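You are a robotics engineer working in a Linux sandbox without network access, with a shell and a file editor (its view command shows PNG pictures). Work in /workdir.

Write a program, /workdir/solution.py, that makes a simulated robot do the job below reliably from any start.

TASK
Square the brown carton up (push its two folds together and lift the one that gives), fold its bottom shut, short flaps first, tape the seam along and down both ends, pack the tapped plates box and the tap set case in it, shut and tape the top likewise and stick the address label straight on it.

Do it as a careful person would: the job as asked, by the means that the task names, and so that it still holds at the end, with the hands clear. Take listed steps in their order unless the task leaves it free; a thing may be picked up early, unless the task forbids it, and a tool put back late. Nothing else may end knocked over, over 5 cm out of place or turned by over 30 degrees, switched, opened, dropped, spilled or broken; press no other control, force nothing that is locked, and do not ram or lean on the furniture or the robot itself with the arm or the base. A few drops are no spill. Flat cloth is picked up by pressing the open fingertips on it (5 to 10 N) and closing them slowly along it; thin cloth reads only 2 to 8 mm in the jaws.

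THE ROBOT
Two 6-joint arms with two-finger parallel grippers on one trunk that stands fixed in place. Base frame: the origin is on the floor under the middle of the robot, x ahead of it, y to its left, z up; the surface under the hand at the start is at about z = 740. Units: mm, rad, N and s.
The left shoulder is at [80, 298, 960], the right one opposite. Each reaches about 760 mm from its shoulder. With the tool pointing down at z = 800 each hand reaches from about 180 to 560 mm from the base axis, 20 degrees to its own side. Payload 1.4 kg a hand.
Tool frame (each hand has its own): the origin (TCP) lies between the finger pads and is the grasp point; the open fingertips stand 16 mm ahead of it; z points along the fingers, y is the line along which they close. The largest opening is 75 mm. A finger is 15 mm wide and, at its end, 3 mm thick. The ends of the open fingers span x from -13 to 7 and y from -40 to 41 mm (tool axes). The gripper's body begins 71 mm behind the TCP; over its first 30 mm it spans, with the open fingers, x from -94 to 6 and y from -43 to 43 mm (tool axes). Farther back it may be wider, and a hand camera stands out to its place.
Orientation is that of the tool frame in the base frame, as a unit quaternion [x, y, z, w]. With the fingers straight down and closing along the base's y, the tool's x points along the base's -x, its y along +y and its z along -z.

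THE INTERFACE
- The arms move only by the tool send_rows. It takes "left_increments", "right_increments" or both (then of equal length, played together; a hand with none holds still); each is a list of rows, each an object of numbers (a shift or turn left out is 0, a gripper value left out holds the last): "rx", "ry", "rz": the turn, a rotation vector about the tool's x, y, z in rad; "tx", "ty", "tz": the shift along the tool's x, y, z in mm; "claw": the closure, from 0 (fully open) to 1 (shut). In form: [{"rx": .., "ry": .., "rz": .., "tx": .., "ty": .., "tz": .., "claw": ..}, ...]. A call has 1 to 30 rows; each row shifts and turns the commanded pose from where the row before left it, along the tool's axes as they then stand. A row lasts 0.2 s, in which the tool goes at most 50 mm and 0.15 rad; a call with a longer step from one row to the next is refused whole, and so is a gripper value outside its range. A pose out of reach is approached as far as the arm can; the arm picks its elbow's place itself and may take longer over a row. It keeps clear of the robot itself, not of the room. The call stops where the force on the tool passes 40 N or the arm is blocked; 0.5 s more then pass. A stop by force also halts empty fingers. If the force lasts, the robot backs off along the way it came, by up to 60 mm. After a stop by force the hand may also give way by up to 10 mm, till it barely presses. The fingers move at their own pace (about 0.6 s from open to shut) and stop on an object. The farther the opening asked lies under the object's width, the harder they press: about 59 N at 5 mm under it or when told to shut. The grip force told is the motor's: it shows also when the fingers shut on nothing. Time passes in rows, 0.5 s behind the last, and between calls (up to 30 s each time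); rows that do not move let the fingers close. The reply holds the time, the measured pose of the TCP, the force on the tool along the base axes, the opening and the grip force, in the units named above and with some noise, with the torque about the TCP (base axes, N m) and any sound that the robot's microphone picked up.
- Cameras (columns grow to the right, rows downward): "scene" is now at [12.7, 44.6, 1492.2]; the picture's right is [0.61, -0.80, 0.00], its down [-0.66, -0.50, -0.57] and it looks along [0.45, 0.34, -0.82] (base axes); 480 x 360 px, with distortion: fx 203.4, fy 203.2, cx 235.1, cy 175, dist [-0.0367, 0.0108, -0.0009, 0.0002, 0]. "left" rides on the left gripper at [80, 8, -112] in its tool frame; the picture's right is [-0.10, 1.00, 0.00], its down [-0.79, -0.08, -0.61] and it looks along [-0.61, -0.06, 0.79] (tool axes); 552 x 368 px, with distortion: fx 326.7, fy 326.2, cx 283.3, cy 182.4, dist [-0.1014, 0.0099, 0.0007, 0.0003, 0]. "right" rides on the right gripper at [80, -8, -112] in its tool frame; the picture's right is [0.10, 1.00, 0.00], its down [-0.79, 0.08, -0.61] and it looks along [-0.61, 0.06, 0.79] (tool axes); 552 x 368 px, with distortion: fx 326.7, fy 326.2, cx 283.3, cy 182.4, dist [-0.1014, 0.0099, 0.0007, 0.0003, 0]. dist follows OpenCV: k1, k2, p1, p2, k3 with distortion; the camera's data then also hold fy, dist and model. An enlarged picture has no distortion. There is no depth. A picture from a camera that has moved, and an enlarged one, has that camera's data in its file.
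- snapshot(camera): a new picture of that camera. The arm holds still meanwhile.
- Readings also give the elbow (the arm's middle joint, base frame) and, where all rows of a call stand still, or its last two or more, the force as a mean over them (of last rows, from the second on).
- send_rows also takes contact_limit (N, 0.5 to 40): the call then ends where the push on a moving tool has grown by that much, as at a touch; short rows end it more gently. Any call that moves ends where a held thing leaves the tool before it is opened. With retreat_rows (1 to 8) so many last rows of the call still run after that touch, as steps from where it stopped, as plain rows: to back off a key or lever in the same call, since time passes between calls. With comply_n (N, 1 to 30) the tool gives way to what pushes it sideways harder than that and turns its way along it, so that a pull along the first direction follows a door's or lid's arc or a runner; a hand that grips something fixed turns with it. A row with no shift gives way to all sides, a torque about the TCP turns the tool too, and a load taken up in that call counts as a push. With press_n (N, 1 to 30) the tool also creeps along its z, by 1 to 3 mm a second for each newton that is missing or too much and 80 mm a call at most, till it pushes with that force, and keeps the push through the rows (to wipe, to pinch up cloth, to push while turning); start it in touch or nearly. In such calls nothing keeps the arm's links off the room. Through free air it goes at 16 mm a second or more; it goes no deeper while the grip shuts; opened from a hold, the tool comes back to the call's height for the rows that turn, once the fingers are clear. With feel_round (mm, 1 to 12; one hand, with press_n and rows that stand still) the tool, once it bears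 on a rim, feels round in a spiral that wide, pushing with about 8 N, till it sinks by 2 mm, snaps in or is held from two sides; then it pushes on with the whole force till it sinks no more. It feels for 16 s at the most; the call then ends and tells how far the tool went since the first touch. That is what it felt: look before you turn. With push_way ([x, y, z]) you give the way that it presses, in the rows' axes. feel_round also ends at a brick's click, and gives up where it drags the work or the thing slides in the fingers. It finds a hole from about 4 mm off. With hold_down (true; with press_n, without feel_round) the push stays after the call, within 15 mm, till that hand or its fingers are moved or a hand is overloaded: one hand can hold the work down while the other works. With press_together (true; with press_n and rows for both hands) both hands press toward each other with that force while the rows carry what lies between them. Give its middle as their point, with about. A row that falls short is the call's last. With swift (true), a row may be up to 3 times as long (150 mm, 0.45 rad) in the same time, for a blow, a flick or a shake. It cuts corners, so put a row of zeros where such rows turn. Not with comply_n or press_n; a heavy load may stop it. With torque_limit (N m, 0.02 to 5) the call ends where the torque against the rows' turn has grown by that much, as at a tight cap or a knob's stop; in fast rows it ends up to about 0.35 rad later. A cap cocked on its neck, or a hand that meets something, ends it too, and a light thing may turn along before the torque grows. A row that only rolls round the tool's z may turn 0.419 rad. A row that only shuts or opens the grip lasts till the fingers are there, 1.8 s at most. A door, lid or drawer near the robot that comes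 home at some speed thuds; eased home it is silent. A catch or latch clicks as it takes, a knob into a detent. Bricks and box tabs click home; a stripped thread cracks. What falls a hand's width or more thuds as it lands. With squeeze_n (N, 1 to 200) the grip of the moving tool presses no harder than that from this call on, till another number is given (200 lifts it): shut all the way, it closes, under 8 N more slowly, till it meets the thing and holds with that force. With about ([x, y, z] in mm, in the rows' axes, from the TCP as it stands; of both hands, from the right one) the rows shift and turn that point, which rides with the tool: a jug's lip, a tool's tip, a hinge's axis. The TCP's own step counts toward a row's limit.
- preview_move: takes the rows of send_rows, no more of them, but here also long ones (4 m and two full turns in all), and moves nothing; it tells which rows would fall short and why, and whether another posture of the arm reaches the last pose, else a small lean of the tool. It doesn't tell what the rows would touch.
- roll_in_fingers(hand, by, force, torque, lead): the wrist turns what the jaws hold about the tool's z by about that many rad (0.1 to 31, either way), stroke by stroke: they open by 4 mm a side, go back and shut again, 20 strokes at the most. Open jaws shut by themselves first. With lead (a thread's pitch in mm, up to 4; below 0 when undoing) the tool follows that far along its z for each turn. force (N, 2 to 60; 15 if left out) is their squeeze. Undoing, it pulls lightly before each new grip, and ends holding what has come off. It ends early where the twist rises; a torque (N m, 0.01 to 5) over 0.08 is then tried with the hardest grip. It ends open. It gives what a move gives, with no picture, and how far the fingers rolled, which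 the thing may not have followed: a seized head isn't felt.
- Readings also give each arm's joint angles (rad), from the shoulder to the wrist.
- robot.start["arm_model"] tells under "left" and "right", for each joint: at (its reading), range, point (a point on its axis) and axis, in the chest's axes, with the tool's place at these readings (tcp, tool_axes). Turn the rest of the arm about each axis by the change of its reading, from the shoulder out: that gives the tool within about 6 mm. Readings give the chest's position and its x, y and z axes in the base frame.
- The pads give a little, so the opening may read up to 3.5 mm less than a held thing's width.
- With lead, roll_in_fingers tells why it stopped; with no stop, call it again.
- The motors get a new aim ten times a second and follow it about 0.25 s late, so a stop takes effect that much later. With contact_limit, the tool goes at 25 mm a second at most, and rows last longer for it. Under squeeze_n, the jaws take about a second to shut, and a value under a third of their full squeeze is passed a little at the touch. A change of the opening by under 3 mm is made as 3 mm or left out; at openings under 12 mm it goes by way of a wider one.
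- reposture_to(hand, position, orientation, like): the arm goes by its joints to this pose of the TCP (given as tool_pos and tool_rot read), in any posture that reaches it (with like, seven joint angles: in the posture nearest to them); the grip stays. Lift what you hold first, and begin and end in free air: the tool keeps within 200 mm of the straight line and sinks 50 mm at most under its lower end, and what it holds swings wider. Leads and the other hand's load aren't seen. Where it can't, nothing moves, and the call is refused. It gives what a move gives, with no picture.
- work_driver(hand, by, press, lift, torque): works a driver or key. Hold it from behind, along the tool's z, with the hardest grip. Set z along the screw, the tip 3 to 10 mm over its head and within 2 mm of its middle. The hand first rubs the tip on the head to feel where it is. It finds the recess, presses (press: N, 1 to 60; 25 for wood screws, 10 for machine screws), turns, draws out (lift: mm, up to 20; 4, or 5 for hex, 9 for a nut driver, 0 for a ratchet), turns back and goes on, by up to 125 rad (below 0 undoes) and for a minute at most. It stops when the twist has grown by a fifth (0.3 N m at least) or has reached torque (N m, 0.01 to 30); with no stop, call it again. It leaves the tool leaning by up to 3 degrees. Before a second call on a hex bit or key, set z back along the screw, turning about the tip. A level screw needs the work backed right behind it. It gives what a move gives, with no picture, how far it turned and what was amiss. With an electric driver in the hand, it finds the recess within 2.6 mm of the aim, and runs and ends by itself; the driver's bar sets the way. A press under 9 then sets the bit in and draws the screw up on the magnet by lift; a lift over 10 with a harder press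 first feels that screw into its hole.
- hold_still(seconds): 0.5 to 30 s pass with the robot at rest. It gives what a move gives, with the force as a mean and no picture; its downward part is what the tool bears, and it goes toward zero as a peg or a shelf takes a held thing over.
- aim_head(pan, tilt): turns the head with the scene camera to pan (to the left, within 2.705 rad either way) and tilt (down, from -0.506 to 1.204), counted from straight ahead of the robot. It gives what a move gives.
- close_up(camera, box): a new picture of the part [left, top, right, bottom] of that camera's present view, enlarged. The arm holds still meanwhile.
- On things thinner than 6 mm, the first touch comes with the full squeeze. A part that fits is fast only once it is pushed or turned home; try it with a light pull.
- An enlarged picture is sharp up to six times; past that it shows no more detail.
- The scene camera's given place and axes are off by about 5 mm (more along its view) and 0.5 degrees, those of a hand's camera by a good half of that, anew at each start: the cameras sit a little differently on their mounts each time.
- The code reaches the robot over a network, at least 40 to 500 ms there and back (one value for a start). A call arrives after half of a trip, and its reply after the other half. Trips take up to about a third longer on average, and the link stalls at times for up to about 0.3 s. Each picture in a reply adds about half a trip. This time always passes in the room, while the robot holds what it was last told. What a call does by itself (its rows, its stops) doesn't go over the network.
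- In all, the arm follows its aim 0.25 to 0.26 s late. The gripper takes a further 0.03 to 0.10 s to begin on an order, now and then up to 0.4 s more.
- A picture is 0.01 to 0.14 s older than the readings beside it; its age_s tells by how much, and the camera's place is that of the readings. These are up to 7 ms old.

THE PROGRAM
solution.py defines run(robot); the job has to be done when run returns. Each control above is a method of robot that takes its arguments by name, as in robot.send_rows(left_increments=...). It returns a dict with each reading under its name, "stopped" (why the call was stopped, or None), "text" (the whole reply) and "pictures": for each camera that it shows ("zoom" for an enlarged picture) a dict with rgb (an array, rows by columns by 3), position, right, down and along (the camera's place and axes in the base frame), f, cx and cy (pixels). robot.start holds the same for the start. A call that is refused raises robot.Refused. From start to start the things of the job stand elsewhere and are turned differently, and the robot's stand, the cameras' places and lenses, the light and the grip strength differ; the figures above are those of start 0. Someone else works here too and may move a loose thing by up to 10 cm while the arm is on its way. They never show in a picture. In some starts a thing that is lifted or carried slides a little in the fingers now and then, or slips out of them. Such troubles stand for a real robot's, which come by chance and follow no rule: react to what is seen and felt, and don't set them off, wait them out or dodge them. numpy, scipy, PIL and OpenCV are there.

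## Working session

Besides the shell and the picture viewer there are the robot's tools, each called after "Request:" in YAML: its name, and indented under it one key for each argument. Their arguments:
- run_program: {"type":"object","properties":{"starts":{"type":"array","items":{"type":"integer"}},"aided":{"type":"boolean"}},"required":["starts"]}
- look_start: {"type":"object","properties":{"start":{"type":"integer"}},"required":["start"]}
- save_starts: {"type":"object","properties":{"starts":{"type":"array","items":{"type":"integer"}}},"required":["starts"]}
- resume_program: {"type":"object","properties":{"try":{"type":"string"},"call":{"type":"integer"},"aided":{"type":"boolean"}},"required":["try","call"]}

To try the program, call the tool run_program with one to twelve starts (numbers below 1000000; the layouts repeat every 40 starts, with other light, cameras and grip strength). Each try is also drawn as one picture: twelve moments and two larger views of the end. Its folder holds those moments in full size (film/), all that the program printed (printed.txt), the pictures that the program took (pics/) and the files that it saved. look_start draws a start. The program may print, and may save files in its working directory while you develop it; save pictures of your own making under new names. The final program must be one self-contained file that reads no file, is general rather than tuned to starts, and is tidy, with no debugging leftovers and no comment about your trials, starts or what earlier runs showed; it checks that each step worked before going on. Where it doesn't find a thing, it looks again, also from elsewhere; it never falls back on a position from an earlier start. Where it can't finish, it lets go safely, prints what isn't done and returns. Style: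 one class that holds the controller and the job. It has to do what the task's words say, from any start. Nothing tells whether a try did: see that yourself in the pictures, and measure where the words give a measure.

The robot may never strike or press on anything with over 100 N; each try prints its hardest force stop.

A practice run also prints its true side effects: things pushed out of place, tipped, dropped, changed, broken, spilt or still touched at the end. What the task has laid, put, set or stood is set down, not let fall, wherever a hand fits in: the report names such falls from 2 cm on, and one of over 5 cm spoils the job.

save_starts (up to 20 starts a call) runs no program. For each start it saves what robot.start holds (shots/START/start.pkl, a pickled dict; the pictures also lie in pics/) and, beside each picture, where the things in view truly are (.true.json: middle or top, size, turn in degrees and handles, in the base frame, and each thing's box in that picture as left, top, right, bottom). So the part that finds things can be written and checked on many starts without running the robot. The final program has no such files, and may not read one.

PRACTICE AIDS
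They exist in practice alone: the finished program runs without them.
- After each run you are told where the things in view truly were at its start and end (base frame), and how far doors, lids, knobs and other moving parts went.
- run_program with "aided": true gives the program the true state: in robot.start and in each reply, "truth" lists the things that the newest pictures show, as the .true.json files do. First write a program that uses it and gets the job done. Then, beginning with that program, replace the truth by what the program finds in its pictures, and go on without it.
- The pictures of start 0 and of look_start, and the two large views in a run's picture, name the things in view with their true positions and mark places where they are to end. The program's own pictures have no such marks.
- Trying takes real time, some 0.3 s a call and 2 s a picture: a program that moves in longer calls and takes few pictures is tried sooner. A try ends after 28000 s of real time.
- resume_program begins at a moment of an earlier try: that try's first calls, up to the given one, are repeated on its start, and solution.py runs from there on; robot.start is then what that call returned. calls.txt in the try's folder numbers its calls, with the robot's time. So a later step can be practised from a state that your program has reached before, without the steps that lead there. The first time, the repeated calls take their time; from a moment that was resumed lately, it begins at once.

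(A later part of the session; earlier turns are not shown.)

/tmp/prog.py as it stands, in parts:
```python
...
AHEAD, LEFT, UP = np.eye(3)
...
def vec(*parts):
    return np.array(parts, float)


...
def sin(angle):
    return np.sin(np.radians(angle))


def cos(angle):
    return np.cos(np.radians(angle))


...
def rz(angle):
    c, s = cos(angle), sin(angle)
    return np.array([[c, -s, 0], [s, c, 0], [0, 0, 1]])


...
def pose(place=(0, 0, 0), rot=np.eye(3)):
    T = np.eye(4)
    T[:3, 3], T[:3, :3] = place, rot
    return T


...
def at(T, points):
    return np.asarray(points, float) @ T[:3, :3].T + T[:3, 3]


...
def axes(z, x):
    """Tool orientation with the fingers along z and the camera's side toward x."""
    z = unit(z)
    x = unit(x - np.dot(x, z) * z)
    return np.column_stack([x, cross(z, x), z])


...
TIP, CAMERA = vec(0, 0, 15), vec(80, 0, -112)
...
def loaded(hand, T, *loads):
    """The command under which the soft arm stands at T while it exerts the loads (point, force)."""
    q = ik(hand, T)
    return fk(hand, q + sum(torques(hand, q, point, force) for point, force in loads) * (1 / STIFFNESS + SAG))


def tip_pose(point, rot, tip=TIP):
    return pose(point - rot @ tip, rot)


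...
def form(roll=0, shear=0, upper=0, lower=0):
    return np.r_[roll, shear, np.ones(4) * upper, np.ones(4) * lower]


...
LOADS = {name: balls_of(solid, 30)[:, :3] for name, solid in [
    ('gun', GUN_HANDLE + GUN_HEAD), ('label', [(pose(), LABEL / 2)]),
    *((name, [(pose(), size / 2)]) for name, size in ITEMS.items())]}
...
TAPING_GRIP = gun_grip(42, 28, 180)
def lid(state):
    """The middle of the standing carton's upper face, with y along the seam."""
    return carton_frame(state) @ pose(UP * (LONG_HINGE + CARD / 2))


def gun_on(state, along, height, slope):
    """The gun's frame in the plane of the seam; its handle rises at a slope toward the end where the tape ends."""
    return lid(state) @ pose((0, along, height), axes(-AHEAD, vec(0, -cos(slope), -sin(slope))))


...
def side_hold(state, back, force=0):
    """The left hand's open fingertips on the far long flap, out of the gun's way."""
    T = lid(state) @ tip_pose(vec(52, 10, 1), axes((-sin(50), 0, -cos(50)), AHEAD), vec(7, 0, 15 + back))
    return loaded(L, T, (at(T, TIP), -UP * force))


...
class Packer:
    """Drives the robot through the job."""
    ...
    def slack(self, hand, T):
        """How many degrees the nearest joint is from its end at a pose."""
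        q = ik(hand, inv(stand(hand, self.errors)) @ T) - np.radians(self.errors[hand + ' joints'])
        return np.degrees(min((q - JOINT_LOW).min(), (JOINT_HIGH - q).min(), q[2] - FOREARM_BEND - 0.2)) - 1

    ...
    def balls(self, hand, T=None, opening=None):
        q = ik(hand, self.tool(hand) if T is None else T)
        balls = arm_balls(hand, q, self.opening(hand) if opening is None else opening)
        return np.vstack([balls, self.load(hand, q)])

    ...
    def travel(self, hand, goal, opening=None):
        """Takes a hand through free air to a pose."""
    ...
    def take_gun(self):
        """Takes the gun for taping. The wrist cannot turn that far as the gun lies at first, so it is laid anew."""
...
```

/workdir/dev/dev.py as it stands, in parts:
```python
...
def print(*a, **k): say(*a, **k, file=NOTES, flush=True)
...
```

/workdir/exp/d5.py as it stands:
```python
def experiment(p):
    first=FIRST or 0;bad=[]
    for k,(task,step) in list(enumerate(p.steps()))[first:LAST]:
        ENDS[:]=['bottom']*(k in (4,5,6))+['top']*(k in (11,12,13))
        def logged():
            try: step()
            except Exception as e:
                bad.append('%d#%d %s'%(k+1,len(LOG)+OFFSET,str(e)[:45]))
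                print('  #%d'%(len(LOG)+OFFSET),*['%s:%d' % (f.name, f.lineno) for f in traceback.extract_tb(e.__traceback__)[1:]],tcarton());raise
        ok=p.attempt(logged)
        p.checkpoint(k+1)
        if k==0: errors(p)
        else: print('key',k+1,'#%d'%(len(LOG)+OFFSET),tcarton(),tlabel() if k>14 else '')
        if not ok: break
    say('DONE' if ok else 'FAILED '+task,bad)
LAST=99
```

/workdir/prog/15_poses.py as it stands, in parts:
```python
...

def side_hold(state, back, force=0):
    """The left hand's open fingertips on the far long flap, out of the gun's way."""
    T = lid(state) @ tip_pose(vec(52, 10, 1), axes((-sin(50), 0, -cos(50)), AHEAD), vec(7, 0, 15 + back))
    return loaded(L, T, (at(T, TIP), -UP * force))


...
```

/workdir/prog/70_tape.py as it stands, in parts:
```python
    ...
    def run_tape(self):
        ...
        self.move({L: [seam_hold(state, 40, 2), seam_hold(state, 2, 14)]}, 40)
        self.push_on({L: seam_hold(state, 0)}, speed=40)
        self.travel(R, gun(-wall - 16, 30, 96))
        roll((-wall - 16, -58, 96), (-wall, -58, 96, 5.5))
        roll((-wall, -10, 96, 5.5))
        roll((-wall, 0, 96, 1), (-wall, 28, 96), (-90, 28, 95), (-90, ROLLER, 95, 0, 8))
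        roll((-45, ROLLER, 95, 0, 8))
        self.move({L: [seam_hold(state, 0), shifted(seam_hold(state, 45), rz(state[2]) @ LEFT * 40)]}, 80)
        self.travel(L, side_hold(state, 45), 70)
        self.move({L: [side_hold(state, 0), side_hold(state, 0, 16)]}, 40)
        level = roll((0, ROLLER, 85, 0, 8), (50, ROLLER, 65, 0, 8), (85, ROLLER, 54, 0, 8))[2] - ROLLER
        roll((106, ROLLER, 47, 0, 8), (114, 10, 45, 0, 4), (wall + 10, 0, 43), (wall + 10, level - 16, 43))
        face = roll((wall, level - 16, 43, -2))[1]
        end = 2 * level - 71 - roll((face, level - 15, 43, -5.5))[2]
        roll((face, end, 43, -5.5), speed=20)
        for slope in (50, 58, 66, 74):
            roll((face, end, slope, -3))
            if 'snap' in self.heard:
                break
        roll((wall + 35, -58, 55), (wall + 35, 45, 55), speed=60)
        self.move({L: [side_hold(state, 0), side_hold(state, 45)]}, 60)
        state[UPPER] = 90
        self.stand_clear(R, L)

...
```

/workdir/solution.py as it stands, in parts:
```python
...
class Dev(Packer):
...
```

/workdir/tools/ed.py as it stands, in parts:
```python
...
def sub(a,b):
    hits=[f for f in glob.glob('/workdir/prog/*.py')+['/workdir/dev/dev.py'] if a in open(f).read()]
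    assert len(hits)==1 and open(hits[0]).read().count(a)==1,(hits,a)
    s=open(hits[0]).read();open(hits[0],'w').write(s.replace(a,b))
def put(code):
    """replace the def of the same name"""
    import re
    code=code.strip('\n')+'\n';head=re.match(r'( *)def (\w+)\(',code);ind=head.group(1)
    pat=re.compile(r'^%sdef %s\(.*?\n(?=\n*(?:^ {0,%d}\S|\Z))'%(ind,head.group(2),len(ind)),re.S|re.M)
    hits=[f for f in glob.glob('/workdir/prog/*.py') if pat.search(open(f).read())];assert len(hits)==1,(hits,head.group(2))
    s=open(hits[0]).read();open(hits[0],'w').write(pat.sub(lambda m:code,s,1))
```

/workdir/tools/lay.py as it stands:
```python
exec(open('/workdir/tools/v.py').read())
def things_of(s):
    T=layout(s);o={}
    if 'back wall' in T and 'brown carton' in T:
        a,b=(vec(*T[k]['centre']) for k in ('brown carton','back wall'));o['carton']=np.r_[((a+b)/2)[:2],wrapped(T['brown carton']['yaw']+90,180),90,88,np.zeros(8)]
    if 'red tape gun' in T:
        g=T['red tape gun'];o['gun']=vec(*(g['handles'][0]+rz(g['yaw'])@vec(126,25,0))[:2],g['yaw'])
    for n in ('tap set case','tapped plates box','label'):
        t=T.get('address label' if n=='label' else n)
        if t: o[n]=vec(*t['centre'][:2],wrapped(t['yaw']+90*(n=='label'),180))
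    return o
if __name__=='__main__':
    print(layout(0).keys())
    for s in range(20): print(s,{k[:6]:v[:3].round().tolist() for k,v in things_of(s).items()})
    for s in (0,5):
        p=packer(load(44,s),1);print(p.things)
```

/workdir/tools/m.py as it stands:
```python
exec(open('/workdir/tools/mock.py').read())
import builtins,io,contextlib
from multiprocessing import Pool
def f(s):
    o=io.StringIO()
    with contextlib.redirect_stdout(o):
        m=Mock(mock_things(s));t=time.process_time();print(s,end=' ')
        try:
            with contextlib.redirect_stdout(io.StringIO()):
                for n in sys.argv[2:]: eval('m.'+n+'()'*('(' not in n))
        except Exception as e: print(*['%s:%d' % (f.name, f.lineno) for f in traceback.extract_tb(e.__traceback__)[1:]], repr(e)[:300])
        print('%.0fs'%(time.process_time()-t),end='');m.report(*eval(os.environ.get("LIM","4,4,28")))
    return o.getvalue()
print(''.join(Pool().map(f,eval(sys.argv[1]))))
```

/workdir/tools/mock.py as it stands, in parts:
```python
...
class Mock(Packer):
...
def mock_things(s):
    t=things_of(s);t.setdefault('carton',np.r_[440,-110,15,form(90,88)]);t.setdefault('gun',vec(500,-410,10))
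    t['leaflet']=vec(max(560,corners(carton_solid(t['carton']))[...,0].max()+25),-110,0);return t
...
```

```bash
cd /workdir && sed -n 1,352p prog/10_geometry.py
```

```text
"""Squares a flat carton up, tapes its bottom, packs two items, tapes its top and labels it.

Lengths are in mm, forces in N, joint angles in rad and all other angles in degrees.
A pose is a 4 x 4 matrix; a solid is a list of boxes, each a pose with its three half sizes.
"""
import itertools

import cv2
import numpy as np
from scipy.ndimage import (binary_dilation, binary_erosion, binary_fill_holes, binary_opening,
                           distance_transform_edt, map_coordinates)
from scipy.optimize import least_squares
from scipy.spatial.distance import cdist
from scipy.spatial.transform import Rotation

L, R = 'left', 'right'
SIDE = {L: 1, R: -1}
OTHER = {L: R, R: L}
TABLE = 740.0
AHEAD, LEFT, UP = np.eye(3)
CORNERS = np.array(list(itertools.product((-1, 1), repeat=3)))
EDGES = np.argwhere(np.triu(CORNERS @ CORNERS.T == 1))


# Geometry

def vec(*parts):
    return np.array(parts, float)


def norm(v):
    return np.linalg.norm(v, axis=-1)


def cross(a, b):
    return a[..., (1, 2, 0)] * b[..., (2, 0, 1)] - a[..., (2, 0, 1)] * b[..., (1, 2, 0)]


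def unit(v):
    return np.asarray(v, float) / norm(v)


def sin(angle):
    return np.sin(np.radians(angle))


def cos(angle):
    return np.cos(np.radians(angle))


def bearing(v):
    return np.degrees(np.arctan2(v[1], v[0]))


def wrapped(angle, period=360):
    return (angle + period / 2) % period - period / 2


def rx(angle):
    c, s = cos(angle), sin(angle)
    return np.array([[1, 0, 0], [0, c, -s], [0, s, c]])


def ry(angle):
    c, s = cos(angle), sin(angle)
    return np.array([[c, 0, s], [0, 1, 0], [-s, 0, c]])


def rz(angle):
    c, s = cos(angle), sin(angle)
    return np.array([[c, -s, 0], [s, c, 0], [0, 0, 1]])


def turn(degrees):
    return cv2.Rodrigues(np.radians(degrees))[0]


def rotvec(rot):
    return Rotation.from_matrix(rot[:3, :3]).as_rotvec()


def pose(place=(0, 0, 0), rot=np.eye(3)):
    T = np.eye(4)
    T[:3, 3], T[:3, :3] = place, rot
    return T


def nudge(shift_and_turn):
    return pose(shift_and_turn[:3], turn(shift_and_turn[3:]))


def inv(T):
    return pose(-T[:3, :3].T @ T[:3, 3], T[:3, :3].T)


def at(T, points):
    return np.asarray(points, float) @ T[:3, :3].T + T[:3, 3]


def shifted(T, by):
    return pose(T[:3, 3] + by, T[:3, :3])


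def between(A, B, part):
    return pose(A[:3, 3] + part * (B[:3, 3] - A[:3, 3]), A[:3, :3] @ turn(np.degrees(rotvec(inv(A) @ B)) * part))


def axes(z, x):
    """Tool orientation with the fingers along z and the camera's side toward x."""
    z = unit(z)
    x = unit(x - np.dot(x, z) * z)
    return np.column_stack([x, cross(z, x), z])


def placed(T, solid):
    return [(T @ B, half) for B, half in solid]


def corners(solid):
    return np.array([at(B, CORNERS * half) for B, half in solid])


def balls_of(solid, step=20):
    """Points all through a solid, as balls without a radius."""
    grids = [at(B, list(itertools.product(*[np.linspace(-h, h, 2 + int(2 * h / step)) for h in half])))
             for B, half in solid]
    return np.pad(np.vstack(grids), ((0, 0), (0, 1)))


def gap(balls, solid):
    """The least distance of balls (x, y, z, radius) from a solid; below 0 where they reach into it."""
    frames, halves = np.array([B for B, _ in solid]), np.array([half for _, half in solid])
    out = abs((balls[:, :3] - frames[:, None, :3, 3]) @ frames[:, :3, :3]) - halves[:, None]
    return (norm(np.maximum(out, 0)) + np.minimum(out.max(-1), 0) - balls[:, 3]).min()


# The arms

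JOINT_LOW = vec(-2.58, -1.535, 0.035, -1.535, -1.535, -2.059)
JOINT_HIGH = vec(2.58, 2.059, 3.054, 1.535, 1.535, 2.059)
UPPER_ARM, FOREARM, FOREARM_BEND = 264.0, np.hypot(245.0, 60.0), np.arctan2(60.0, 245.0)
STIFFNESS = vec(250, 250, 250, 14, 13, 9) * 1000  # of the motors, N mm a rad
SAG = np.radians(vec(0, 0.04, 0.04, 0.35, 0.35, 0)) / 1000  # of the links behind the motors, rad a N mm
TIP, CAMERA = vec(0, 0, 15), vec(80, 0, -112)
OPEN_TIPS = np.array([(6.7, -39, 16), (6.7, 39, 16)])


def base(hand):
    return vec(60, 300 * SIDE[hand], 960)


def arm_points(hand, q):
    """Shoulder, elbow, the wrist's pitch and yaw joints, and the tool's pose."""
    d = np.degrees(q)
    M = rz(d[0])
    shoulder = base(hand) + 20 * M[:, 0]
    M = M @ ry(d[1])
    elbow = shoulder + UPPER_ARM * M[:, 2]
    M = M @ ry(d[2] - 90)
    pitch = elbow + M @ vec(245, 0, 60)
    M = M @ ry(d[3])
    yaw = pitch + 74 * M[:, 0]
    M = M @ rz(d[4]) @ rx(d[5])
    return shoulder, elbow, pitch, yaw, pose(yaw + M @ vec(166.3, 0, -44), M @ ry(90))


def fk(hand, q):
    return arm_points(hand, q)[4]


def ik(hand, T):
    """Joint angles for a tool pose; out of reach, the elbow is straight."""
    wrist = at(T, (-44, 0, -166.3)) - base(hand)
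    q0 = np.arctan2(wrist[1], wrist[0])
    M = rz(-np.degrees(q0)) @ T[:3, :3] @ ry(-90)
    slope = np.arctan2(-M[2, 0], M[0, 0])
    r, z = np.hypot(wrist[0], wrist[1]) - 20 - 74 * np.cos(slope), wrist[2] + 74 * np.sin(slope)
    bend = np.arccos(np.clip((r * r + z * z - UPPER_ARM ** 2 - FOREARM ** 2) / (2 * UPPER_ARM * FOREARM), -1, 1))
    q1 = np.arctan2(r, z) - np.arctan2(FOREARM * np.sin(bend), UPPER_ARM + FOREARM * np.cos(bend))
    q2 = bend + FOREARM_BEND
    return vec(q0, q1, q2, slope - q1 - q2 + np.pi / 2, np.arcsin(np.clip(M[1, 0], -1, 1)),
               np.arctan2(-M[1, 2], M[1, 1]))


def torques(hand, q, point, force):
    """Joint torques with which the arm puts a force on the world at a point."""
    shoulder, elbow, pitch, yaw, T = arm_points(hand, q)
    side = vec(-np.sin(q[0]), np.cos(q[0]), 0)
    origins = np.array([base(hand), shoulder, elbow, pitch, yaw, yaw])
    joints = np.array([UP, side, side, side, cross(unit(yaw - pitch), side), T[:3, 2]])
    return (joints * cross(point - origins, force)).sum(1)


def sag(hand, q):
    """How far each link hangs behind its motor under the arm's own weight."""
    arm = 14 * (2 * UPPER_ARM * np.sin(q[1]) + FOREARM * np.sin(q[1] + q[2] - FOREARM_BEND))
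    return SAG * (torques(hand, q, at(fk(hand, q), (-42, 0, -123)), UP * 14) - arm * np.eye(6)[1])


def loaded(hand, T, *loads):
    """The command under which the soft arm stands at T while it exerts the loads (point, force)."""
    q = ik(hand, T)
    return fk(hand, q + sum(torques(hand, q, point, force) for point, force in loads) * (1 / STIFFNESS + SAG))


def tip_pose(point, rot, tip=TIP):
    return pose(point - rot @ tip, rot)


def eased(hand, T, tip=TIP):
    """The pose, leant outward about a fingertip as far as the arm needs to reach it in comfort."""
    point = at(T, tip)
    side = unit(cross(point - base(hand), UP))
    for lean in range(60):
        leant = tip_pose(point, turn(side * lean) @ T[:3, :3], tip)
        q = ik(hand, leant)
        if q[2] > 0.7 and q[3] < 1.42:
            break
    return leant


FINGER = np.array([(x, y, z, 0)
                   for z, back, thick in ((15, -5, 2), (0, -17, 4.5), (-13, -28, 7), (-28, -42, 15),
                                          (-42, -55, 22), (-56, -97, 30))
                   for x in np.linspace(back, 7, 2 + (7 - back) // 24) for y in (0, thick)])
PALM = np.array([(x, y, -84, 15) for x in (-81, -56, -32, -7) for y in (-31, 0, 31)]
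                + [(-44, 0, z, 30) for z in (-115, -135, -155)] + [(-85, 0, -108, 14)]
                + [(x, 0, -125, 5) for x in range(-5, 75, 12)] + [(87, 0, -122, 19)])
RAIL = [(pose((-44, 0, -80)), vec(52, 46, 12))]


def arm_balls(hand, q, opening):
    """The arm and its hand as balls, the fingers first."""
    shoulder, elbow, pitch, yaw, T = arm_points(hand, q)
    finger = FINGER + (0, opening / 2, 0, 0)
    tool = np.vstack([finger, finger * (1, -1, 1, 1), PALM])
    tool[:, :3] = at(T, tool[:, :3])
    side = vec(-np.sin(q[0]), np.cos(q[0]), 0)
    back = cross(unit(yaw - pitch), side)
    links = ([(*(yaw + back * k), 37) for k in (0, 30, 55)] + [(*(pitch + side * k), 33) for k in (-15, 15)]
             + [(*((pitch + yaw) / 2 + back * 30), 30)]
             + [(*point, 36) for point in np.linspace(elbow, pitch, 8)]
             + [(*point, 42) for point in np.linspace(shoulder, elbow, 7)[2:]])
    return np.vstack([tool, links])


# The things. Each has a state that begins with x, y and yaw.

ROBOT = [(pose((0, 0, 600)), vec(148, 400, 293)), (pose((-110, 0, 1200)), vec(110, 110, 400))]
TABLE_TOP = [(pose((500, 0, TABLE - 50)), vec(600, 1200, 50))]
ITEMS = {'tap set case': vec(125, 50, 28), 'tapped plates box': vec(100, 52, 45)}
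ITEM_WEIGHT = 1.5
LABEL, LABEL_LEVEL = vec(114, 76, 0.2), 815.0
LEAFLET_LEAN = 31
HALF_LENGTH, HALF_WIDTH, LONG_HINGE, SHORT_HINGE, FLAP, CARD = 102, 72, 46, 42, 70, 3.6
HALF_FLAT = 172
# The carton's state goes on with its roll about its length (0 standing), its shear (88 when flat) and
# the folds of the flaps at the end that is up when it stands, and at the other.
ROLL, SHEAR, UPPER, LOWER = 3, 4, slice(5, 9), slice(9, 13)
FAR_LONG, NEAR_LONG, LEFT_SHORT, RIGHT_SHORT = range(4)


def form(roll=0, shear=0, upper=0, lower=0):
    return np.r_[roll, shear, np.ones(4) * upper, np.ones(4) * lower]


def on_table(state, height=0.0):
    return pose((state[0], state[1], TABLE + height), rz(state[2]))


def carton_frame(state):
    """The middle of the walls, with x across the carton, y along it and z toward its upper end."""
    lying = max(HALF_WIDTH * cos(state[SHEAR]), 4.5) + CARD / 2
    standing = LONG_HINGE + max(FLAP * cos(state[LOWER][0]), CARD / 2)
    return on_table(state, lying if state[ROLL] else standing) @ pose(rot=ry(state[ROLL]))


def walls(shear):
    """For each wall its pose in the carton's frame, with x outward, its half length and its half height."""
    length, width = vec(HALF_LENGTH, HALF_WIDTH) - 2 * (1 - cos(shear))
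    across = vec(max(width * cos(shear), 4.5), width * sin(shear), 0)
    return [(pose(across), length, LONG_HINGE), (pose(-across, rz(180)), length, LONG_HINGE),
            (pose(LEFT * length, rz(90 + shear)), width, SHORT_HINGE),
            (pose(-LEFT * length, rz(270 + shear)), width, SHORT_HINGE)]


def hinge(state, flap):
    """The middle of an upper flap's crease, with x out of the carton."""
    wall, _, height = walls(state[SHEAR])[flap]
    return carton_frame(state) @ wall @ pose(UP * height)


def carton_solid(state):
    solid = []
    for (wall, half, height), upper, lower in zip(walls(state[SHEAR]), state[UPPER], state[LOWER]):
        solid.append((wall, vec(CARD / 2, half, height)))
        for end, fold in ((1, upper), (-1, lower)):
            flap = wall @ pose(UP * end * height, ry(-end * fold)) @ pose(UP * end * FLAP / 2)
            solid.append((flap, vec(CARD / 2, half - 3, FLAP / 2)))
    return placed(carton_frame(state), solid)


# The gun's frame lies in its roller, with x along the handle and y toward the side of the roll.
ROLLER, TAPE_ROLL, GUN_MIDDLE, GUN_WEIGHT = 12, vec(-109, 58, 0), vec(-120, 48, 0), 4.0
GUN_HANDLE = [(pose((-235, 33, 0)), vec(64, 11, 15))]
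GUN_HUB = [(pose(TAPE_ROLL + UP * 25, rz(angle)), vec(35, 9.4, 0.5)) for angle in range(0, 180, 30)]
GUN_HEAD = ([(pose(), vec(12, 12, 27)), (pose((-40, 25, 0)), vec(32, 22, 28))]
            + [(pose(TAPE_ROLL, rz(angle)), vec(54, 22, 27)) for angle in range(0, 180, 45)])


def gun_frame(state):
    """For the gun lying on the table; its state gives the middle of the roll."""
    return on_table(state, 29) @ pose(-TAPE_ROLL)


def leaflet_frame(state):
    """The middle of the sheet, with z out of its face; its state gives the middle of its foot."""
    return on_table(state, 3) @ pose(rot=ry(LEAFLET_LEAN - 90)) @ pose((150, 0, 0))


def shape(name, state):
    """The part of a thing that is known by its colour."""
    if name == 'carton':
        return carton_solid(state)
    if name == 'gun':
        return placed(gun_frame(state), GUN_HANDLE + GUN_HUB)
    if name == 'label':
        return [(on_table(state, LABEL_LEVEL - TABLE), LABEL / 2)]
    if name == 'leaflet':
        return [(leaflet_frame(state), vec(148.5, 210, 1))]
    return [(on_table(state, ITEMS[name][2] / 2), ITEMS[name] / 2)]


def bulk(name, state):
    """The room that a thing takes, with its feeder or stand."""
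    if name == 'gun':
        return placed(gun_frame(state), GUN_HANDLE + GUN_HEAD)
    if name == 'label':
        return shape(name, state) + [(on_table(state) @ pose((26, 0, 37)), vec(59, 60, 37))]
    if name == 'leaflet':
        return [(leaflet_frame(state) @ pose((0, 0, -40)), vec(150, 210, 41))]
    return shape(name, state)



def frame(name, state):
    return gun_frame(state) if name == 'gun' else shape(name, state)[0][0]


LOADS = {name: balls_of(solid, 30)[:, :3] for name, solid in [
    ('gun', GUN_HANDLE + GUN_HEAD), ('label', [(pose(), LABEL / 2)]),
    *((name, [(pose(), size / 2)]) for name, size in ITEMS.items())]}
```

```bash
cd /workdir && cat dev/dev.py tools/mock.py tools/v.py; cat exp/d4.py; grep -n "^def " prog/20_vision.py
```

```text
import base64, pickle, time, traceback, zlib
np.set_printoptions(precision=1, suppress=True, linewidth=200)
VERBOSE, ENDS = 0, []
say, NOTES = print, open('notes.txt', 'w')
def print(*a, **k): say(*a, **k, file=NOTES, flush=True)
KEEP = {}
LOG, TRUTH, SAVED, PICS = [], {}, {}, []


def note_truth(reply):
    for t in reply.get('truth') or []:
        TRUTH[t['name'].replace('brown carton ', '')] = dict(t, n=len(LOG))


class Dev(Packer):
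    def call(self, control, **arguments):
        reply = super().call(control, **arguments)
        who = [f.name for f in traceback.extract_stack() if f.name not in ('call', 'play', 'run', '<module>')][-5:]
        LOG.append(dict({k: v for k, v in reply.items() if k != 'pictures'}, control=control, who=who,
                        tool={h: self.tool(h) for h in SIDE}, aim={h: self.aim(h) for h in SIDE}))
        note_truth(reply)
        if control in ('send_rows', 'hold_still'):
            extra = [l for l in reply['text'].split('\n') if not l.startswith(('time_s', 'left_', 'right_', 'chest', 'head p', 'stop', 'heard: rip', 'heard: snap')) and 'joints allow' not in l]
            if extra or reply['stopped']:
                print('  #%d' % (len(LOG) + OFFSET), who[-3:], (reply['stopped'] or '')[:110], [e[:150] for e in extra])
        return reply

    def picture(self, camera, box=None):
        p = super().picture(camera, box)
        PICS.append(dict(p, camera=camera, n=len(LOG) + OFFSET, things=dict(self.things), read={h: self.read_pose(h) for h in SIDE}, tool={h: self.tool(h) for h in SIDE}, truth=dict(TRUTH)))
        return p

    def spot(self, name, picture, middle, span, freedom=()):
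        state, fit = super().spot(name, picture, middle, span, freedom)
        for q in PICS[::-1]:
            if q['rgb'] is picture['rgb']:
                q.setdefault('spots', []).append((name, state, fit, middle, span, freedom));break
        self.last_spot = state, fit
        return state, fit

    def still_there(self, name, camera='scene'):
        before = self.things[name]
        ok = super().still_there(name, camera)
        d = (self.last_spot[0] - before)[:3]
        if VERBOSE or not ok or norm(d) > 5 or self.last_spot[1] < .85: print('  there?', name[:6], camera, ok, d, '%.2f' % self.last_spot[1], 'pic', len(PICS) - 1)
        return ok

    def checkpoint(self, key):
        SAVED[key] = (len(LOG) + OFFSET, pickle.dumps(dict({k: v for k, v in self.__dict__.items() if k not in ('robot', 'readings')}, truth={k: dict(v, n=-1) for k, v in TRUTH.items()})),
                      {k: v for k, v in self.readings.items() if k not in ('pictures', 'truth', 'arm_model')})


def tflaps(end):
    return [round(TRUTH.get(k + ' ' + end + ' flap', {}).get('now', -99)) for k in ('front', 'back', 'left', 'right')]


def tcarton():
    try:
        fresh = lambda k: TRUTH.get(k, {}).get('n') == len(LOG)
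        a, b = ('left wall', 'right wall') if fresh('left wall') and fresh('right wall') else ('brown carton', 'back wall')
        wall = [abs(TRUTH[k]['now'] - 180 * (k[0] == 'b')) for k in ('left wall', 'right wall', 'back wall') if fresh(k)]
        c = TRUTH['brown carton']
        return '%s yaw %.0f tilt %.0f wall %s %s%s' % (np.add(TRUTH[a]['centre'], TRUTH[b]['centre']) / 2, wrapped(c['yaw'] + 90, 180), c['tilt'], wall[:1], ' '.join(str(tflaps(e)) for e in ENDS), ' STALE' * (not (fresh(a) and fresh(b))))
    except KeyError:
        return ''


def run(robot):
    p = Dev.__new__(Dev)
    if RESUME:
        state, readings = pickle.loads(zlib.decompress(base64.b64decode(RESUME)))
        p.__init__(type('Start', (), {'start': {**readings, **robot.start}}))
        p.__dict__.update(pickle.loads(state), robot=robot)
    else:
        p.__init__(robot)
    if RESUME and p.pan is None: p.pan = 0
    if RESUME and p.drawings is None:
        p.drawings = np.zeros((0, 4))
    TRUTH.update(p.__dict__.pop('truth', {}))
    note_truth(robot.start)
    t0 = time.process_time()
    try:
        experiment(p)
    except Exception as e:
        say(*['%s:%d' % (f.name, f.lineno) for f in traceback.extract_tb(e.__traceback__)[1:]], repr(e)[:300])
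    finally:
        p.checkpoint('end')
        try:
            blind(p)
        except Exception:
            pass
        print('calls', len(LOG), 'pics', len(PICS), 'cpu %.0f' % (time.process_time() - t0))
        open('log.pkl', 'wb').write(zlib.compress(pickle.dumps(dict(log=LOG, saved=SAVED, pics=PICS, offset=OFFSET)), 1))


def tstate(name):
    T = TRUTH
    try:
        if name == 'carton':
            a, b = (vec(*T[k]['centre']) for k in ('brown carton', 'back wall'))
            return vec(*((a + b) / 2)[:2], T['brown carton']['yaw'] + 90)
        if name == 'gun':
            g = T['red tape gun']
            return vec(*(g['handles'][0] + rz(g['yaw']) @ vec(131, 24, 0))[:2], g['yaw'])
        t = T['address label' if name == 'label' else name]
        return vec(*t['centre'][:2], t['yaw'] + 90 * (name == 'label'))
    except KeyError:
        return np.full(3, np.nan)


def errors(p):
    for name in list(p.things)[1:]:
        e = p.things[name][:3] - tstate(name)
        print(name[:6], np.r_[e[:2], wrapped(e[2], 180)], end=' ')
    print()


def blind(p):
    p.picture('scene', [120, 90, 400, 300])
    for h in SIDE:
        if h not in p.held and 1 < p.opening(h) < 5: p.grip(h, 40)
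        p.travel(h, fk(h, vec(0.75 * SIDE[h], -0.3, 1.2, -0.3, 0, 0)))
    p.call('aim_head', pan=0, tilt=-0.5); p.picture('scene')


def tlabel():
    t = TRUTH.get('address label')
    return t and '%s yaw %s tilt %s z %s%s' % (t['centre'], t['yaw'], t['tilt'], t['foot_top_z'], ' STALE' * (t['n'] != len(LOG)))


def troll():
    """Angle of the carton's axis (top to bottom) over the level, from whichever parts are in view."""
    fresh = lambda k: TRUTH.get(k, {}).get('n') == len(LOG)
    for w in ('back', 'left', 'right', 'front'):
        ks = [k for k in (w + ' bottom flap', w + ' wall', w + ' top flap') if fresh(k) and ('wall' in k or abs(TRUTH[k]['now']) < 8)]
        if len(ks) > 1:
            d = np.subtract(TRUTH[ks[0]]['centre'], TRUTH[ks[-1]]['centre'])
            return 'roll %.0f' % bearing((-d[0], d[2]))
"""Kinematic stand-in: runs the steps without physics or vision; reports slack and clearance per move."""
exec(open('/workdir/tools/lay.py').read().split("if __name__")[0])
import traceback
tcarton=lambda:'';tflaps=lambda e:'';ENDS=[0]
class Bot:
    class Refused(Exception): pass
class Mock(Packer):
    def __init__(self,things,quiet=False):
        b=Bot();b.start={}
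        for h in SIDE:
            T=fk(h,vec(0.75*SIDE[h],-0.05,1.75,1.2,0,0));b.start.update({h+'_tool_pos':T[:3,3],h+'_tool_rot':Rotation.from_matrix(T[:3,:3]).as_quat(),h+'_opening':75})
        super().__init__(b);self.things=dict(things);self.worst={};self.why={};self.next=None
    def call(self,control,**a):
        who=[f for f in traceback.extract_stack() if f.filename=='/tmp/prog.py' and f.name not in('roll','leave_flaps','play','move','travel','grip','push_on','relax')]
        key='%s:%d'%(who[-1].name,who[-1].lineno) if who else ''
        rows={h:a[h+'_increments'] for h in SIDE if h+'_increments' in a}
        assert len({len(r) for r in rows.values()})<2
        for k in range(max(map(len,rows.values()),default=0)):
            for h in rows:
                r=rows[h][k];t=vec(r['tx'],r['ty'],r['tz']);w=vec(r['rx'],r['ry'],r['rz'])
                if norm(t)>50 or norm(w)>.15: raise Bot.Refused('long row '+key)
                T=self.read_pose(h)@pose(t,turn(np.degrees(w)))
                self.readings.update({h+'_tool_pos':T[:3,3],h+'_tool_rot':Rotation.from_matrix(T[:3,:3]).as_quat()})
                if 'claw' in r: self.readings[h+'_opening']=75*(1-r['claw'])
            A,B=self.balls(L),self.balls(R);hh=(cdist(A[:,:3],B[:,:3])-A[:,3:]-B[:,3]).min()
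            for h in rows:
                v=vec(self.slack(h,self.tool(h)),gap(self.balls(h),self.obstacles('carton',*([self.target] if who and who[-1].name in('pick','put') else []))),hh)
                if v[1]<min(8,self.worst.get((key,h),(0,99))[1]):
                    B=self.balls(h);g={n:gap(B,bulk(n,t)) for n,t in self.things.items() if n!='carton'};g['robot']=gap(B,ROBOT);n=min(g,key=g.get)
                    self.why[key,h]=n,int(np.argmin([gap(b[None],ROBOT if n=='robot' else bulk(n,self.things[n])) for b in B]))-2*len(FINGER)
                self.worst[key,h]=np.minimum(self.worst.get((key,h),v),v)
        self.heard+='rip snap'
        return {'stopped':None,'text':''}
    target=None
    def pick(self,hand,name,*a):
        self.target=name;return super().pick(hand,name,*a)
    def grip(self,hand,o,squeeze=200):
        super().grip(hand,o,squeeze)
        if o==0: self.readings[hand+'_opening']={'pick':GRIP_WIDTH.get(self.target)}.get(traceback.extract_stack()[-2].name,2.5)
        return self.opening(hand)
    def view(self,*a): pass
    def still_there(self,*a): return True
    def find(self,name,forms=None,freedom=()):
        self.stand_clear()
        return self.things[name]
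    def slide(self,spot):
        super().slide(spot);print('slide',(spot-self.things['carton'])[:2],end=' ');self.things['carton']=spot
    def park(self,name,zone):
        super().park(name,zone);print('park',name[:6],self.things[name],end=' ')
    def tip_over(self,*a):
        super().tip_over(*a);k=self.things['carton']
        self.things['carton']=np.r_[k[:3],a[1]]
    def report(self,slack=4,room=8,hands=15):
        print();[print('    ',k,v,self.why.get(k,'')) for k,v in self.worst.items() if (v<(slack,room,hands)).any()]
def mock_things(s):
    t=things_of(s);t.setdefault('carton',np.r_[440,-110,15,form(90,88)]);t.setdefault('gun',vec(500,-410,10))
    t['leaflet']=vec(max(560,corners(carton_solid(t['carton']))[...,0].max()+25),-110,0);return t
def staged(self,lower=0,upper=(53,53,90,90)):
    self.things['carton']=np.r_[self.work_spot(),form(0,0,upper,lower)]
    self.things['tap set case']=vec(360,460,0);self.things['tapped plates box']=vec(360,340,0)
Mock.staged=staged;Mock.picture=lambda *a:None
Mock.packed=lambda *a:True;tape_shows=lambda *a:True
import collections;TRUTH=collections.defaultdict(lambda:collections.defaultdict(int))
def here(self,lower=90,upper=0):
    self.make_room();self.things['carton']=np.r_[self.work_spot(),form(0,0,upper,lower)];self.things['gun']=self.gun_rest()
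Mock.here=here
def packs(self):
    for n in ITEMS: self.pack(n)
Mock.packs=packs
tlabel=lambda:''
def shut(self):
    self.things['carton']=np.r_[self.work_spot()+(8,-5,-4),form(0,0,90,90)];[self.things.pop(n,0) for n in ITEMS]
Mock.shut=shut
def where(self): print(self.things['carton'][:3],self.things['leaflet'][0],file=sys.stderr,end=' ')
Mock.where=where
import sys,json,pickle,glob,os,zlib,time
exec(compile(''.join(open(f).read() for f in sorted(glob.glob('/workdir/prog/*.py'))),'/tmp/prog.py','exec'))
open('/tmp/prog.py','w').write(''.join(open(f).read() for f in sorted(glob.glob('/workdir/prog/*.py'))))
np.set_printoptions(precision=1,suppress=True,linewidth=200)
def rundirs(n): return sorted(glob.glob('/workdir/runs/%03d_*'%n),key=lambda d:int(d.split('start')[1]))
def load(n,s=None):
    d=n if isinstance(n,str) else rundirs(n)[0] if s is None else '/workdir/runs/%03d_start%d'%(n,s)
    return pickle.loads(zlib.decompress(open(d+'/log.pkl','rb').read()))
def tile(ims,cols,out='/workdir/view/a.png',scale=1):
    ims=[i['rgb'] if isinstance(i,dict) else i for i in ims]
    ims=[np.uint8(i*255) if i.dtype==bool else np.uint8(np.clip(i,0,255)) for i in ims]
    H=max(i.shape[0] for i in ims);W=max(i.shape[1] for i in ims)
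    M=np.zeros((((len(ims)+cols-1)//cols)*H,cols*W,3),np.uint8)
    for k,i in enumerate(ims): M[k//cols*H:k//cols*H+i.shape[0],k%cols*W:k%cols*W+i.shape[1]]=i if i.ndim==3 else i[...,None]
    cv2.imwrite(out,cv2.resize(M[:,:,::-1],None,fx=scale,fy=scale,interpolation=cv2.INTER_AREA if scale<1 else cv2.INTER_CUBIC))
def draw(p,solid,im=None,col=(0,255,255),hid=True):
    im=p['rgb'].copy() if im is None else im
    if hid: cv2.drawContours(im,cv2.findContours(np.uint8(p['hidden']),cv2.RETR_LIST,cv2.CHAIN_APPROX_NONE)[0],-1,(255,0,255),1)
    for c in (corners(solid) if solid else []): cv2.polylines(im,[cv2.convexHull(np.int32(np.clip(project(p,c),-9999,9999)*16))],True,col,1,cv2.LINE_AA,4)
    return im
def packer(D,key='end'):
    n,state,readings=D['saved'][key];p=Packer(type('S',(),{'start':readings}));p.__dict__.update(pickle.loads(state));return p
def layout(s):
    T={}
    for f in glob.glob('/workdir/shots/%d/pics/*.true.json'%s):
        for t in json.load(open(f))['things']: T[t['name'].replace('brown carton ','')]=t
    return T
def rect(p,F,hx,hy,s=3,grid=10):
    U,V=np.meshgrid(np.arange(-hx,hx,1/s),np.arange(hy,-hy,-1/s));uv=project(p,at(F,np.stack([U,V,0*U],-1))).astype(np.float32)
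    im=cv2.remap(p['rgb'],uv[...,0],uv[...,1],cv2.INTER_CUBIC)
    if grid:
        g=im.copy();g[(hy%grid)*s::grid*s]=g[:,(hx%grid)*s::grid*s]=(0,255,255);g[hy*s]=g[:,hx*s]=(255,0,0);im=cv2.addWeighted(im,.7,g,.3,0)
    return im
def spots(P,cols=4,scale=.6):
    ims=[]
    for q in P:
        im=draw(q,None)
        for name,state,fit,*_ in q.get('spots',[]): draw(q,shape(name,state),im);cv2.putText(im,'%s %.2f'%(q['n'],fit),(5,25),0,.8,(255,0,0),2)
        ims.append(im)
    tile(ims,cols,scale=scale)
def trace(D,who,hands=(L,R),F=np.eye(4),most=14,skip=0):
    n=0
    for i,l in enumerate(D['log']):
        if who in l['who'] and l['control'] in('send_rows','hold_still'):
            n+=1
            if n<=skip: continue
            if n>most+skip: break
            print(i+1+D['offset'],l['who'][-1],*['%s %s d%s F%s o%.0f'%(h[0],at(inv(F)@l['tool'][h],TIP),(at(l['aim'][h],TIP)-at(l['tool'][h],TIP))@F[:3,:3],(vec(*l[h+'_wrist_force'])@F[:3,:3]).round(),l[h+'_opening']) for h in hands])
def tc(l):
    T={t['name'].replace('brown carton ',''):t for t in l.get('truth') or []}
    w=[abs(T[k]['now']-180*(k[0]=='b')) for k in ('left wall','right wall','back wall') if k in T]
    for a,b in (('left wall','right wall'),('brown carton','back wall')):
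        if a in T and b in T: return '%s y%s t%s w%s'%(np.add(T[a]['centre'],T[b]['centre'])/2,'brown carton' in T and wrapped(T['brown carton']['yaw']+90,180),T.get('brown carton',{}).get('tilt'),np.round(w[:1],1))
    return 'w%s'%w[:1]
def trace(D,who,hands=(L,R),F=np.eye(4),most=14,skip=0,since=0):
    n=0
    for i,l in enumerate(D['log']):
        if who in l['who'] and l['control'] in('send_rows','hold_still') and i+1+D['offset']>=since:
            n+=1
            if n<=skip: continue
            if n>most+skip: break
            I=lambda v:str(np.round(v).astype(int).tolist()).replace(', ',' ')
            print(i+1+D['offset'],l['who'][-1],*['%s%s d%s F%s o%.0f'%(h[0],I(at(inv(F)@l['tool'][h],TIP)),I((at(l['aim'][h],TIP)-at(l['tool'][h],TIP))@F[:3,:3]),I(vec(*l[h+'_wrist_force'])@F[:3,:3]),l[h+'_opening']) for h in hands],tc(l))
def taping(D,since=0,most=16):
    n=0;st=None
    for i,l in enumerate(D['log']):
        k=i+1+D['offset']
        if k<since or 'roll' not in l['who']: continue
        if st is None: st=[q for q in D['pics'] if q['n']<k][-1]['things']['carton'];F=lid(st);print(st[:3])
        G=l['tool'][R]@inv(TAPING_GRIP);A=l['aim'][R]@inv(TAPING_GRIP);I=lambda v:str(np.round(v).astype(int).tolist()).replace(', ',' ')
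        T={t['name']:t for t in l.get('truth') or []};g=T.get('red tape gun')
        print(k,'roller',I(at(inv(F),G[:3,3])),'d',I((A-G)[:3,3]@F[:3,:3]),'F',I(vec(*l['right_wrist_force'])@F[:3,:3]),'handle err',g and I((g['handles'][0]-at(G,(-235,33,0)))@F[:3,:3]),l.get('heard') or '',tc(l)[:22])
        n+=1
        if n>=most: break
def experiment(p):
    p.take_gun();p.checkpoint('gun');p.run_tape();say(p.taped())
5:def project(picture, points):
14:def on_plane(picture, pixels, plane):
22:def sample(image, pixels, outside=np.nan):
26:def silhouette(picture, solid, margin=0):
34:def border(mask):
38:def discs(picture, balls, margin):
46:def table_colour(picture):
52:def channels(picture, grey):
56:def colour_mask(picture, name, grey):
63:def tape_shows(picture, grey, points, across):
70:def spread(points, states):
77:def search(score, middle, span, step, radius):
92:def find_bright(picture, box, middle, span):
113:def find_coloured(picture, mask, solid, middle, span):
125:def fit_outline(picture, mask, solid_of, state, freedom):
160:def matches(reference, picture, plane, half, pitch, reach):
186:def sighting(sheet, picture, rounds):
202:def fingertips(pictures):
221:def stand(hand, errors):
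225:def true_tool(hand, q, errors):
230:def adjustment(sheets, views):
```

```bash
cd /workdir && cat > /tmp/s1.py <<'E'
exec(open('/workdir/tools/mock.py').read())
m=Mock(mock_things(0));m.held[R]='gun',TAPING_GRIP
wall=115.8
ST=[(-45,12,95),(0,12,85),(50,12,65),(85,12,54),(106,12,47),(wall+10,0,43),(wall,-16,43),(wall,-58,43),(wall,-58,66),(wall+35,-58,55),(wall+35,45,55)]
cases=[]
for x,yaw,low in ((388,57,0),(410,54,0),(388,60,90),(410,57,90)):
    st=np.r_[x,-35,yaw,form(0,0,90,low)]
    G=[m.balls(R,gun_on(st,*s)@TAPING_GRIP,22) for s in ST];n=len(LOADS['gun'])
    cases.append((st,np.vstack([g[:-n] for g in G]),np.vstack([g[-n:] for g in G])))
out=[]
for x0,y0,tilt,head,cam in itertools.product((38,52),(-20,10,40),(15,25,35,45,55),range(180,281,15),(1,-1)):
    if cam==1 and tilt>38: continue
    z=vec(sin(tilt)*cos(head),sin(tilt)*sin(head),-cos(tilt));v=[]
    for st,A,G in cases:
        T=lid(st)@tip_pose(vec(x0,y0,1),axes(z,UP*cam));C=loaded(L,T,(at(T,TIP),-UP*18))
        s=min(m.slack(L,T),m.slack(L,C),m.slack(L,T@pose((0,0,-30))))
        if s<0: v=None;break
        B=m.balls(L,T,0);d=lambda A:(cdist(A[:,:3],B[:,:3])-A[:,3:]-B[:,3]).min()
        v.append((s,d(A),d(G)))
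    if v: v=np.min(v,0);out.append((min(v[0]*3,v[1]-20,v[2]),x0,y0,tilt,head,cam,v))
for o in sorted(out,key=lambda o:-o[0])[:14]: print(o)
E
time python3 /tmp/s1.py
```

```text
(np.float64(21.22162983085741), 52, 10, 55, 195, -1, array([11.7, 54.9, 21.2]))
(np.float64(19.927061254530948), 52, 40, 55, 195, -1, array([14.8, 55.4, 19.9]))
(np.float64(19.190011806650418), 52, -20, 55, 195, -1, array([ 6.4, 52.7, 19.9]))
(np.float64(15.075496079422066), 52, -20, 35, 195, 1, array([ 8.2, 37.2, 15.1]))
(np.float64(14.624204118296511), 52, 10, 35, 195, 1, array([14.1, 38.2, 14.6]))
(np.float64(14.0505873082531), 52, 40, 35, 195, 1, array([18. , 51. , 14.1]))
(np.float64(13.84192824961008), 52, 10, 55, 210, -1, array([34.3, 50.9, 13.8]))
(np.float64(12.503151859497118), 52, 40, 55, 210, -1, array([33.9, 54.9, 12.5]))
(np.float64(12.30915271746021), 52, -20, 55, 210, -1, array([34.6, 50. , 12.3]))
(np.float64(9.774043680395227), 38, 10, 55, 195, -1, array([15.5, 52. ,  9.8]))
(np.float64(8.146728050500062), 52, 10, 55, 225, -1, array([42.3, 53.1,  8.1]))
(np.float64(7.379800751221777), 52, 40, 55, 225, -1, array([39.3, 58.4,  7.4]))
(np.float64(6.813396292671996), 38, 10, 55, 210, -1, array([34.9, 47.7,  6.8]))
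(np.float64(6.500932812309717), 38, 40, 55, 195, -1, array([18.5, 50.8,  6.5]))
real	0m4.127s
user	0m3.239s
sys	0m1.003s
```

```bash
cd /workdir && cat tools/ed.py && cat > /tmp/e.py <<'E'
exec(open('tools/ed.py').read())
put('''def side_hold(state, back, force=0):
    """The left hand's open fingertips on the far long flap, out of the gun's way."""
    T = lid(state) @ tip_pose(vec(53, 30, 1), rz(17) @ axes((-sin(33), 0, -cos(33)), UP), vec(-4, 0, 15 + back))
    return loaded(L, T, (at(T, TIP), -UP * force))
''')
sub("self.travel(L, side_hold(state, 45), 70)","self.travel(L, side_hold(state, 35), 24)")
sub("side_hold(state, 0, 16)","side_hold(state, 0, 20)")
sub("[side_hold(state, 0), side_hold(state, 45)]","[side_hold(state, 0), side_hold(state, 35)]")
E
python3 /tmp/e.py; LIM=6,4,36 OMP_NUM_THREADS=1 python3 tools/m.py "[1,2]" staged tape "staged(90)" tape
```

```text
import glob
def sub(a,b):
    hits=[f for f in glob.glob('/workdir/prog/*.py')+['/workdir/dev/dev.py'] if a in open(f).read()]
    assert len(hits)==1 and open(hits[0]).read().count(a)==1,(hits,a)
    s=open(hits[0]).read();open(hits[0],'w').write(s.replace(a,b))
def put(code):
    """replace the def of the same name"""
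    import re
    code=code.strip('\n')+'\n';head=re.match(r'( *)def (\w+)\(',code);ind=head.group(1)
    pat=re.compile(r'^%sdef %s\(.*?\n(?=\n*(?:^ {0,%d}\S|\Z))'%(ind,head.group(2),len(ind)),re.S|re.M)
    hits=[f for f in glob.glob('/workdir/prog/*.py') if pat.search(open(f).read())];assert len(hits)==1,(hits,head.group(2))
    s=open(hits[0]).read();open(hits[0],'w').write(pat.sub(lambda m:code,s,1))
1 6s
     ('run_tape:1481', 'right') [47.6 70.   9.5] 
     ('run_tape:1482', 'right') [35.  13.  17.7] 
     ('run_tape:1484', 'right') [34.4 23.1 24.2] 
     ('run_tape:1485', 'right') [34.4 -3.4 23.7] ('robot', 11)
     ('run_tape:1487', 'right') [33.8  1.1 37.6] ('robot', 11)
2 10s
     ('run_tape:1481', 'right') [46.7 58.7  8.8] 
     ('run_tape:1482', 'right') [32.5 -0.9 17.1] ('robot', 28)
     ('run_tape:1483', 'right') [31.8  1.  41. ] ('robot', 28)
     ('run_tape:1484', 'right') [31.7  9.5 24.1] 
     ('run_tape:1485', 'right') [ 31.8 -15.3  23.7] ('robot', 11)
     ('run_tape:1487', 'right') [33.3 -9.9 37.6] ('robot', 23)
     ('run_tape:1490', 'right') [34.6 -3.3 38.5] ('robot', 23)
```

```bash
cd /workdir && cat > exp/d4.py <<'E'
exec0=experiment
def experiment(p):
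    global FIRST
    FIRST=6;t=p.take_gun
    p.take_gun=lambda:R in p.held or t()
    exec0(p)
E
./build -r 070_start1 gun exp/d5.py exp/d4.py
```

```text
resume 070_start1 341
```

Request:
resume_program:
  try: "070_start1"
  call: 341
  aided: true

```text
start 1: the program crashed; ended at 1108 s after 146 calls; force stops 0; side effects: none; picture: runs/071_start1/film.png
truly, at the start (base frame, mm): brown carton middle [423.0, -47.0, 742.0], turned -80.0 degrees; tapped plates box middle [333.0, 189.0, 762.0], turned -58.0 degrees; brown carton inside top [384.0, -54.0, 813.0], turned -80.0 degrees; tap set case middle [476.0, 280.0, 754.0], turned -118.0 degrees; address label middle [607.0, 229.0, 815.0], turned -92.0 degrees; brown carton left bottom flap middle [342.0, -31.0, 748.0], turned to 0.0 degrees (shut 90.0, open 0.0); brown carton front bottom flap middle [343.0, -61.0, 742.0], turned to 0.0 degrees (shut 90.0, open 0.0); brown carton back bottom flap middle [366.0, -199.0, 751.0], turned to 0.0 degrees (shut 90.0, open 0.0); brown carton left wall middle [418.0, -18.0, 748.0], turned to 2.0 degrees (shut 90.0, open 0.0); brown carton left top flap middle [495.0, -5.0, 748.0], turned to 0.0 degrees (shut 90.0, open 0.0); label feeder middle [633.0, 227.0, 777.0], turned -92.0 degrees; brown carton back wall middle [446.0, -185.0, 751.0], turned to 178.0 degrees (shut 90.0, open 0.0); brown carton front top flap middle [503.0, -34.0, 742.0], turned to 0.0 degrees (shut 90.0, open 0.0); brown carton back top flap middle [527.0, -172.0, 751.0], turned to 0.0 degrees (shut 90.0, open 0.0); red tape gun middle [431.0, -356.0, 769.0], turned 13.0 degrees; leaflet middle [695.0, -73.0, 873.0], turned -91.0 degrees
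truly, at the end (base frame, mm): brown carton middle [392.0, -125.0, 856.0], turned -31.0 degrees; tapped plates box middle [361.0, 422.0, 762.0], turned 1.0 degrees; brown carton inside top [428.0, -63.0, 896.0], turned -31.0 degrees; tap set case middle [357.0, 541.0, 754.0], turned -180.0 degrees; address label middle [607.0, 229.0, 815.0], turned -92.0 degrees; thick washer middle [163.0, 501.0, 774.0], turned 0.0 degrees; knurled thumb nut middle [163.0, 558.0, 773.0], turned 0.0 degrees; red tape gun middle [390.0, -413.0, 769.0], turned 52.0 degrees; jig parts board middle [133.0, 615.0, 759.0], turned 0.0 degrees; brown carton front bottom flap middle [410.0, -94.0, 902.0], turned to 90.2 degrees (shut 90.0, open 0.0); jig base middle [-67.0, 545.0, 780.0], turned 0.0 degrees; brown carton front top flap middle [392.0, -124.0, 775.0], turned to 1.4 degrees (shut 90.0, open 0.0)
truly, parts that move: brown carton left bottom flap turns from 90 (shut) to 0 (open) degrees: 0 at the start, 0 to 90.1 on the way, 90 at the end; brown carton front bottom flap turns from 90 (shut) to 0 (open) degrees: 0 at the start, 0 to 90.4 on the way, 90.2 at the end; brown carton back bottom flap turns from 90 (shut) to 0 (open) degrees: 0 at the start, 0 to 90.4 on the way, 90.3 at the end; brown carton left wall turns from 90 (shut) to 0 (open) degrees: 2 at the start, 2 to 88.3 on the way, 88.3 at the end; brown carton left top flap turns from 90 (shut) to 0 (open) degrees: 0 at the start, 0 to 1.3 on the way, 1.2 at the end; brown carton back wall turns from 90 (shut) to 0 (open) degrees: 178 at the start, 91.7 to 178 on the way, 91.7 at the end; brown carton front top flap turns from 90 (shut) to 0 (open) degrees: 0 at the start, 0 to 3.3 on the way, 1.4 at the end; brown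 carton back top flap turns from 90 (shut) to 0 (open) degrees: 0 at the start, -2.8 to 1.8 on the way, -1 at the end
experiment:1816 experiment:1805 checkpoint:1705 AttributeError("Can't get local object 'experiment.<locals>.<lambda>'")
Traceback (most recent call last):
  File "solution.py", line 1743, in run
    p.checkpoint('end')
    ~~~~~~~~~~~~^^^^^^^
  File "solution.py", line 1705, in checkpoint
    SAVED[key] = (len(LOG) + OFFSET, pickle.dumps(dict({k: v for k, v in self.__dict__.items() if k not in ('robot', 'readings')}, truth={k: dict(v, n=-1) for k, v in TRUTH.items()})),
                                     ~~~~~~~~~~~~^^^^^^^^^^^^^^^^^^^^^^^^^^^^^^^^^^^^^^^^^^^^^^^^^^^^^^^^^^^^^^^^^^^^^^^^^^^^^^^^^^^^^^^^^^^^^^^^^^^^^^^^^^^^^^^^^^^^^^^^^^^^^^^^^^^^^^
AttributeError: Can't get local object 'experiment.<locals>.<lambda>'
```

```bash
cd /workdir && cat runs/071_start1/notes.txt; cat > exp/d4.py <<'E'
exec0=experiment
def experiment(p):
    global FIRST
    FIRST=6
    Dev.take_gun=lambda p:R in p.held or Packer.take_gun(p)
    exec0(p)
E
./build -r 070_start1 gun exp/d5.py exp/d4.py
```

```text
  #378 tape:1500 [406.  -43.5 856. ] yaw 58 tilt 90 wall [88.3] [90, 90, 90, 91]
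Trouble: the tape has a gap
  #429 tape:1500 [419. -54. 856.] yaw 59 tilt 90 wall [88.3] [90, 90, 90, 91]
Trouble: the tape has a gap
  #480 tape:1500 [430.5 -64.  856. ] yaw 59 tilt 90 wall [88.3] [90, 90, 90, 91]
Trouble: the tape has a gap
resume 070_start1 341
```

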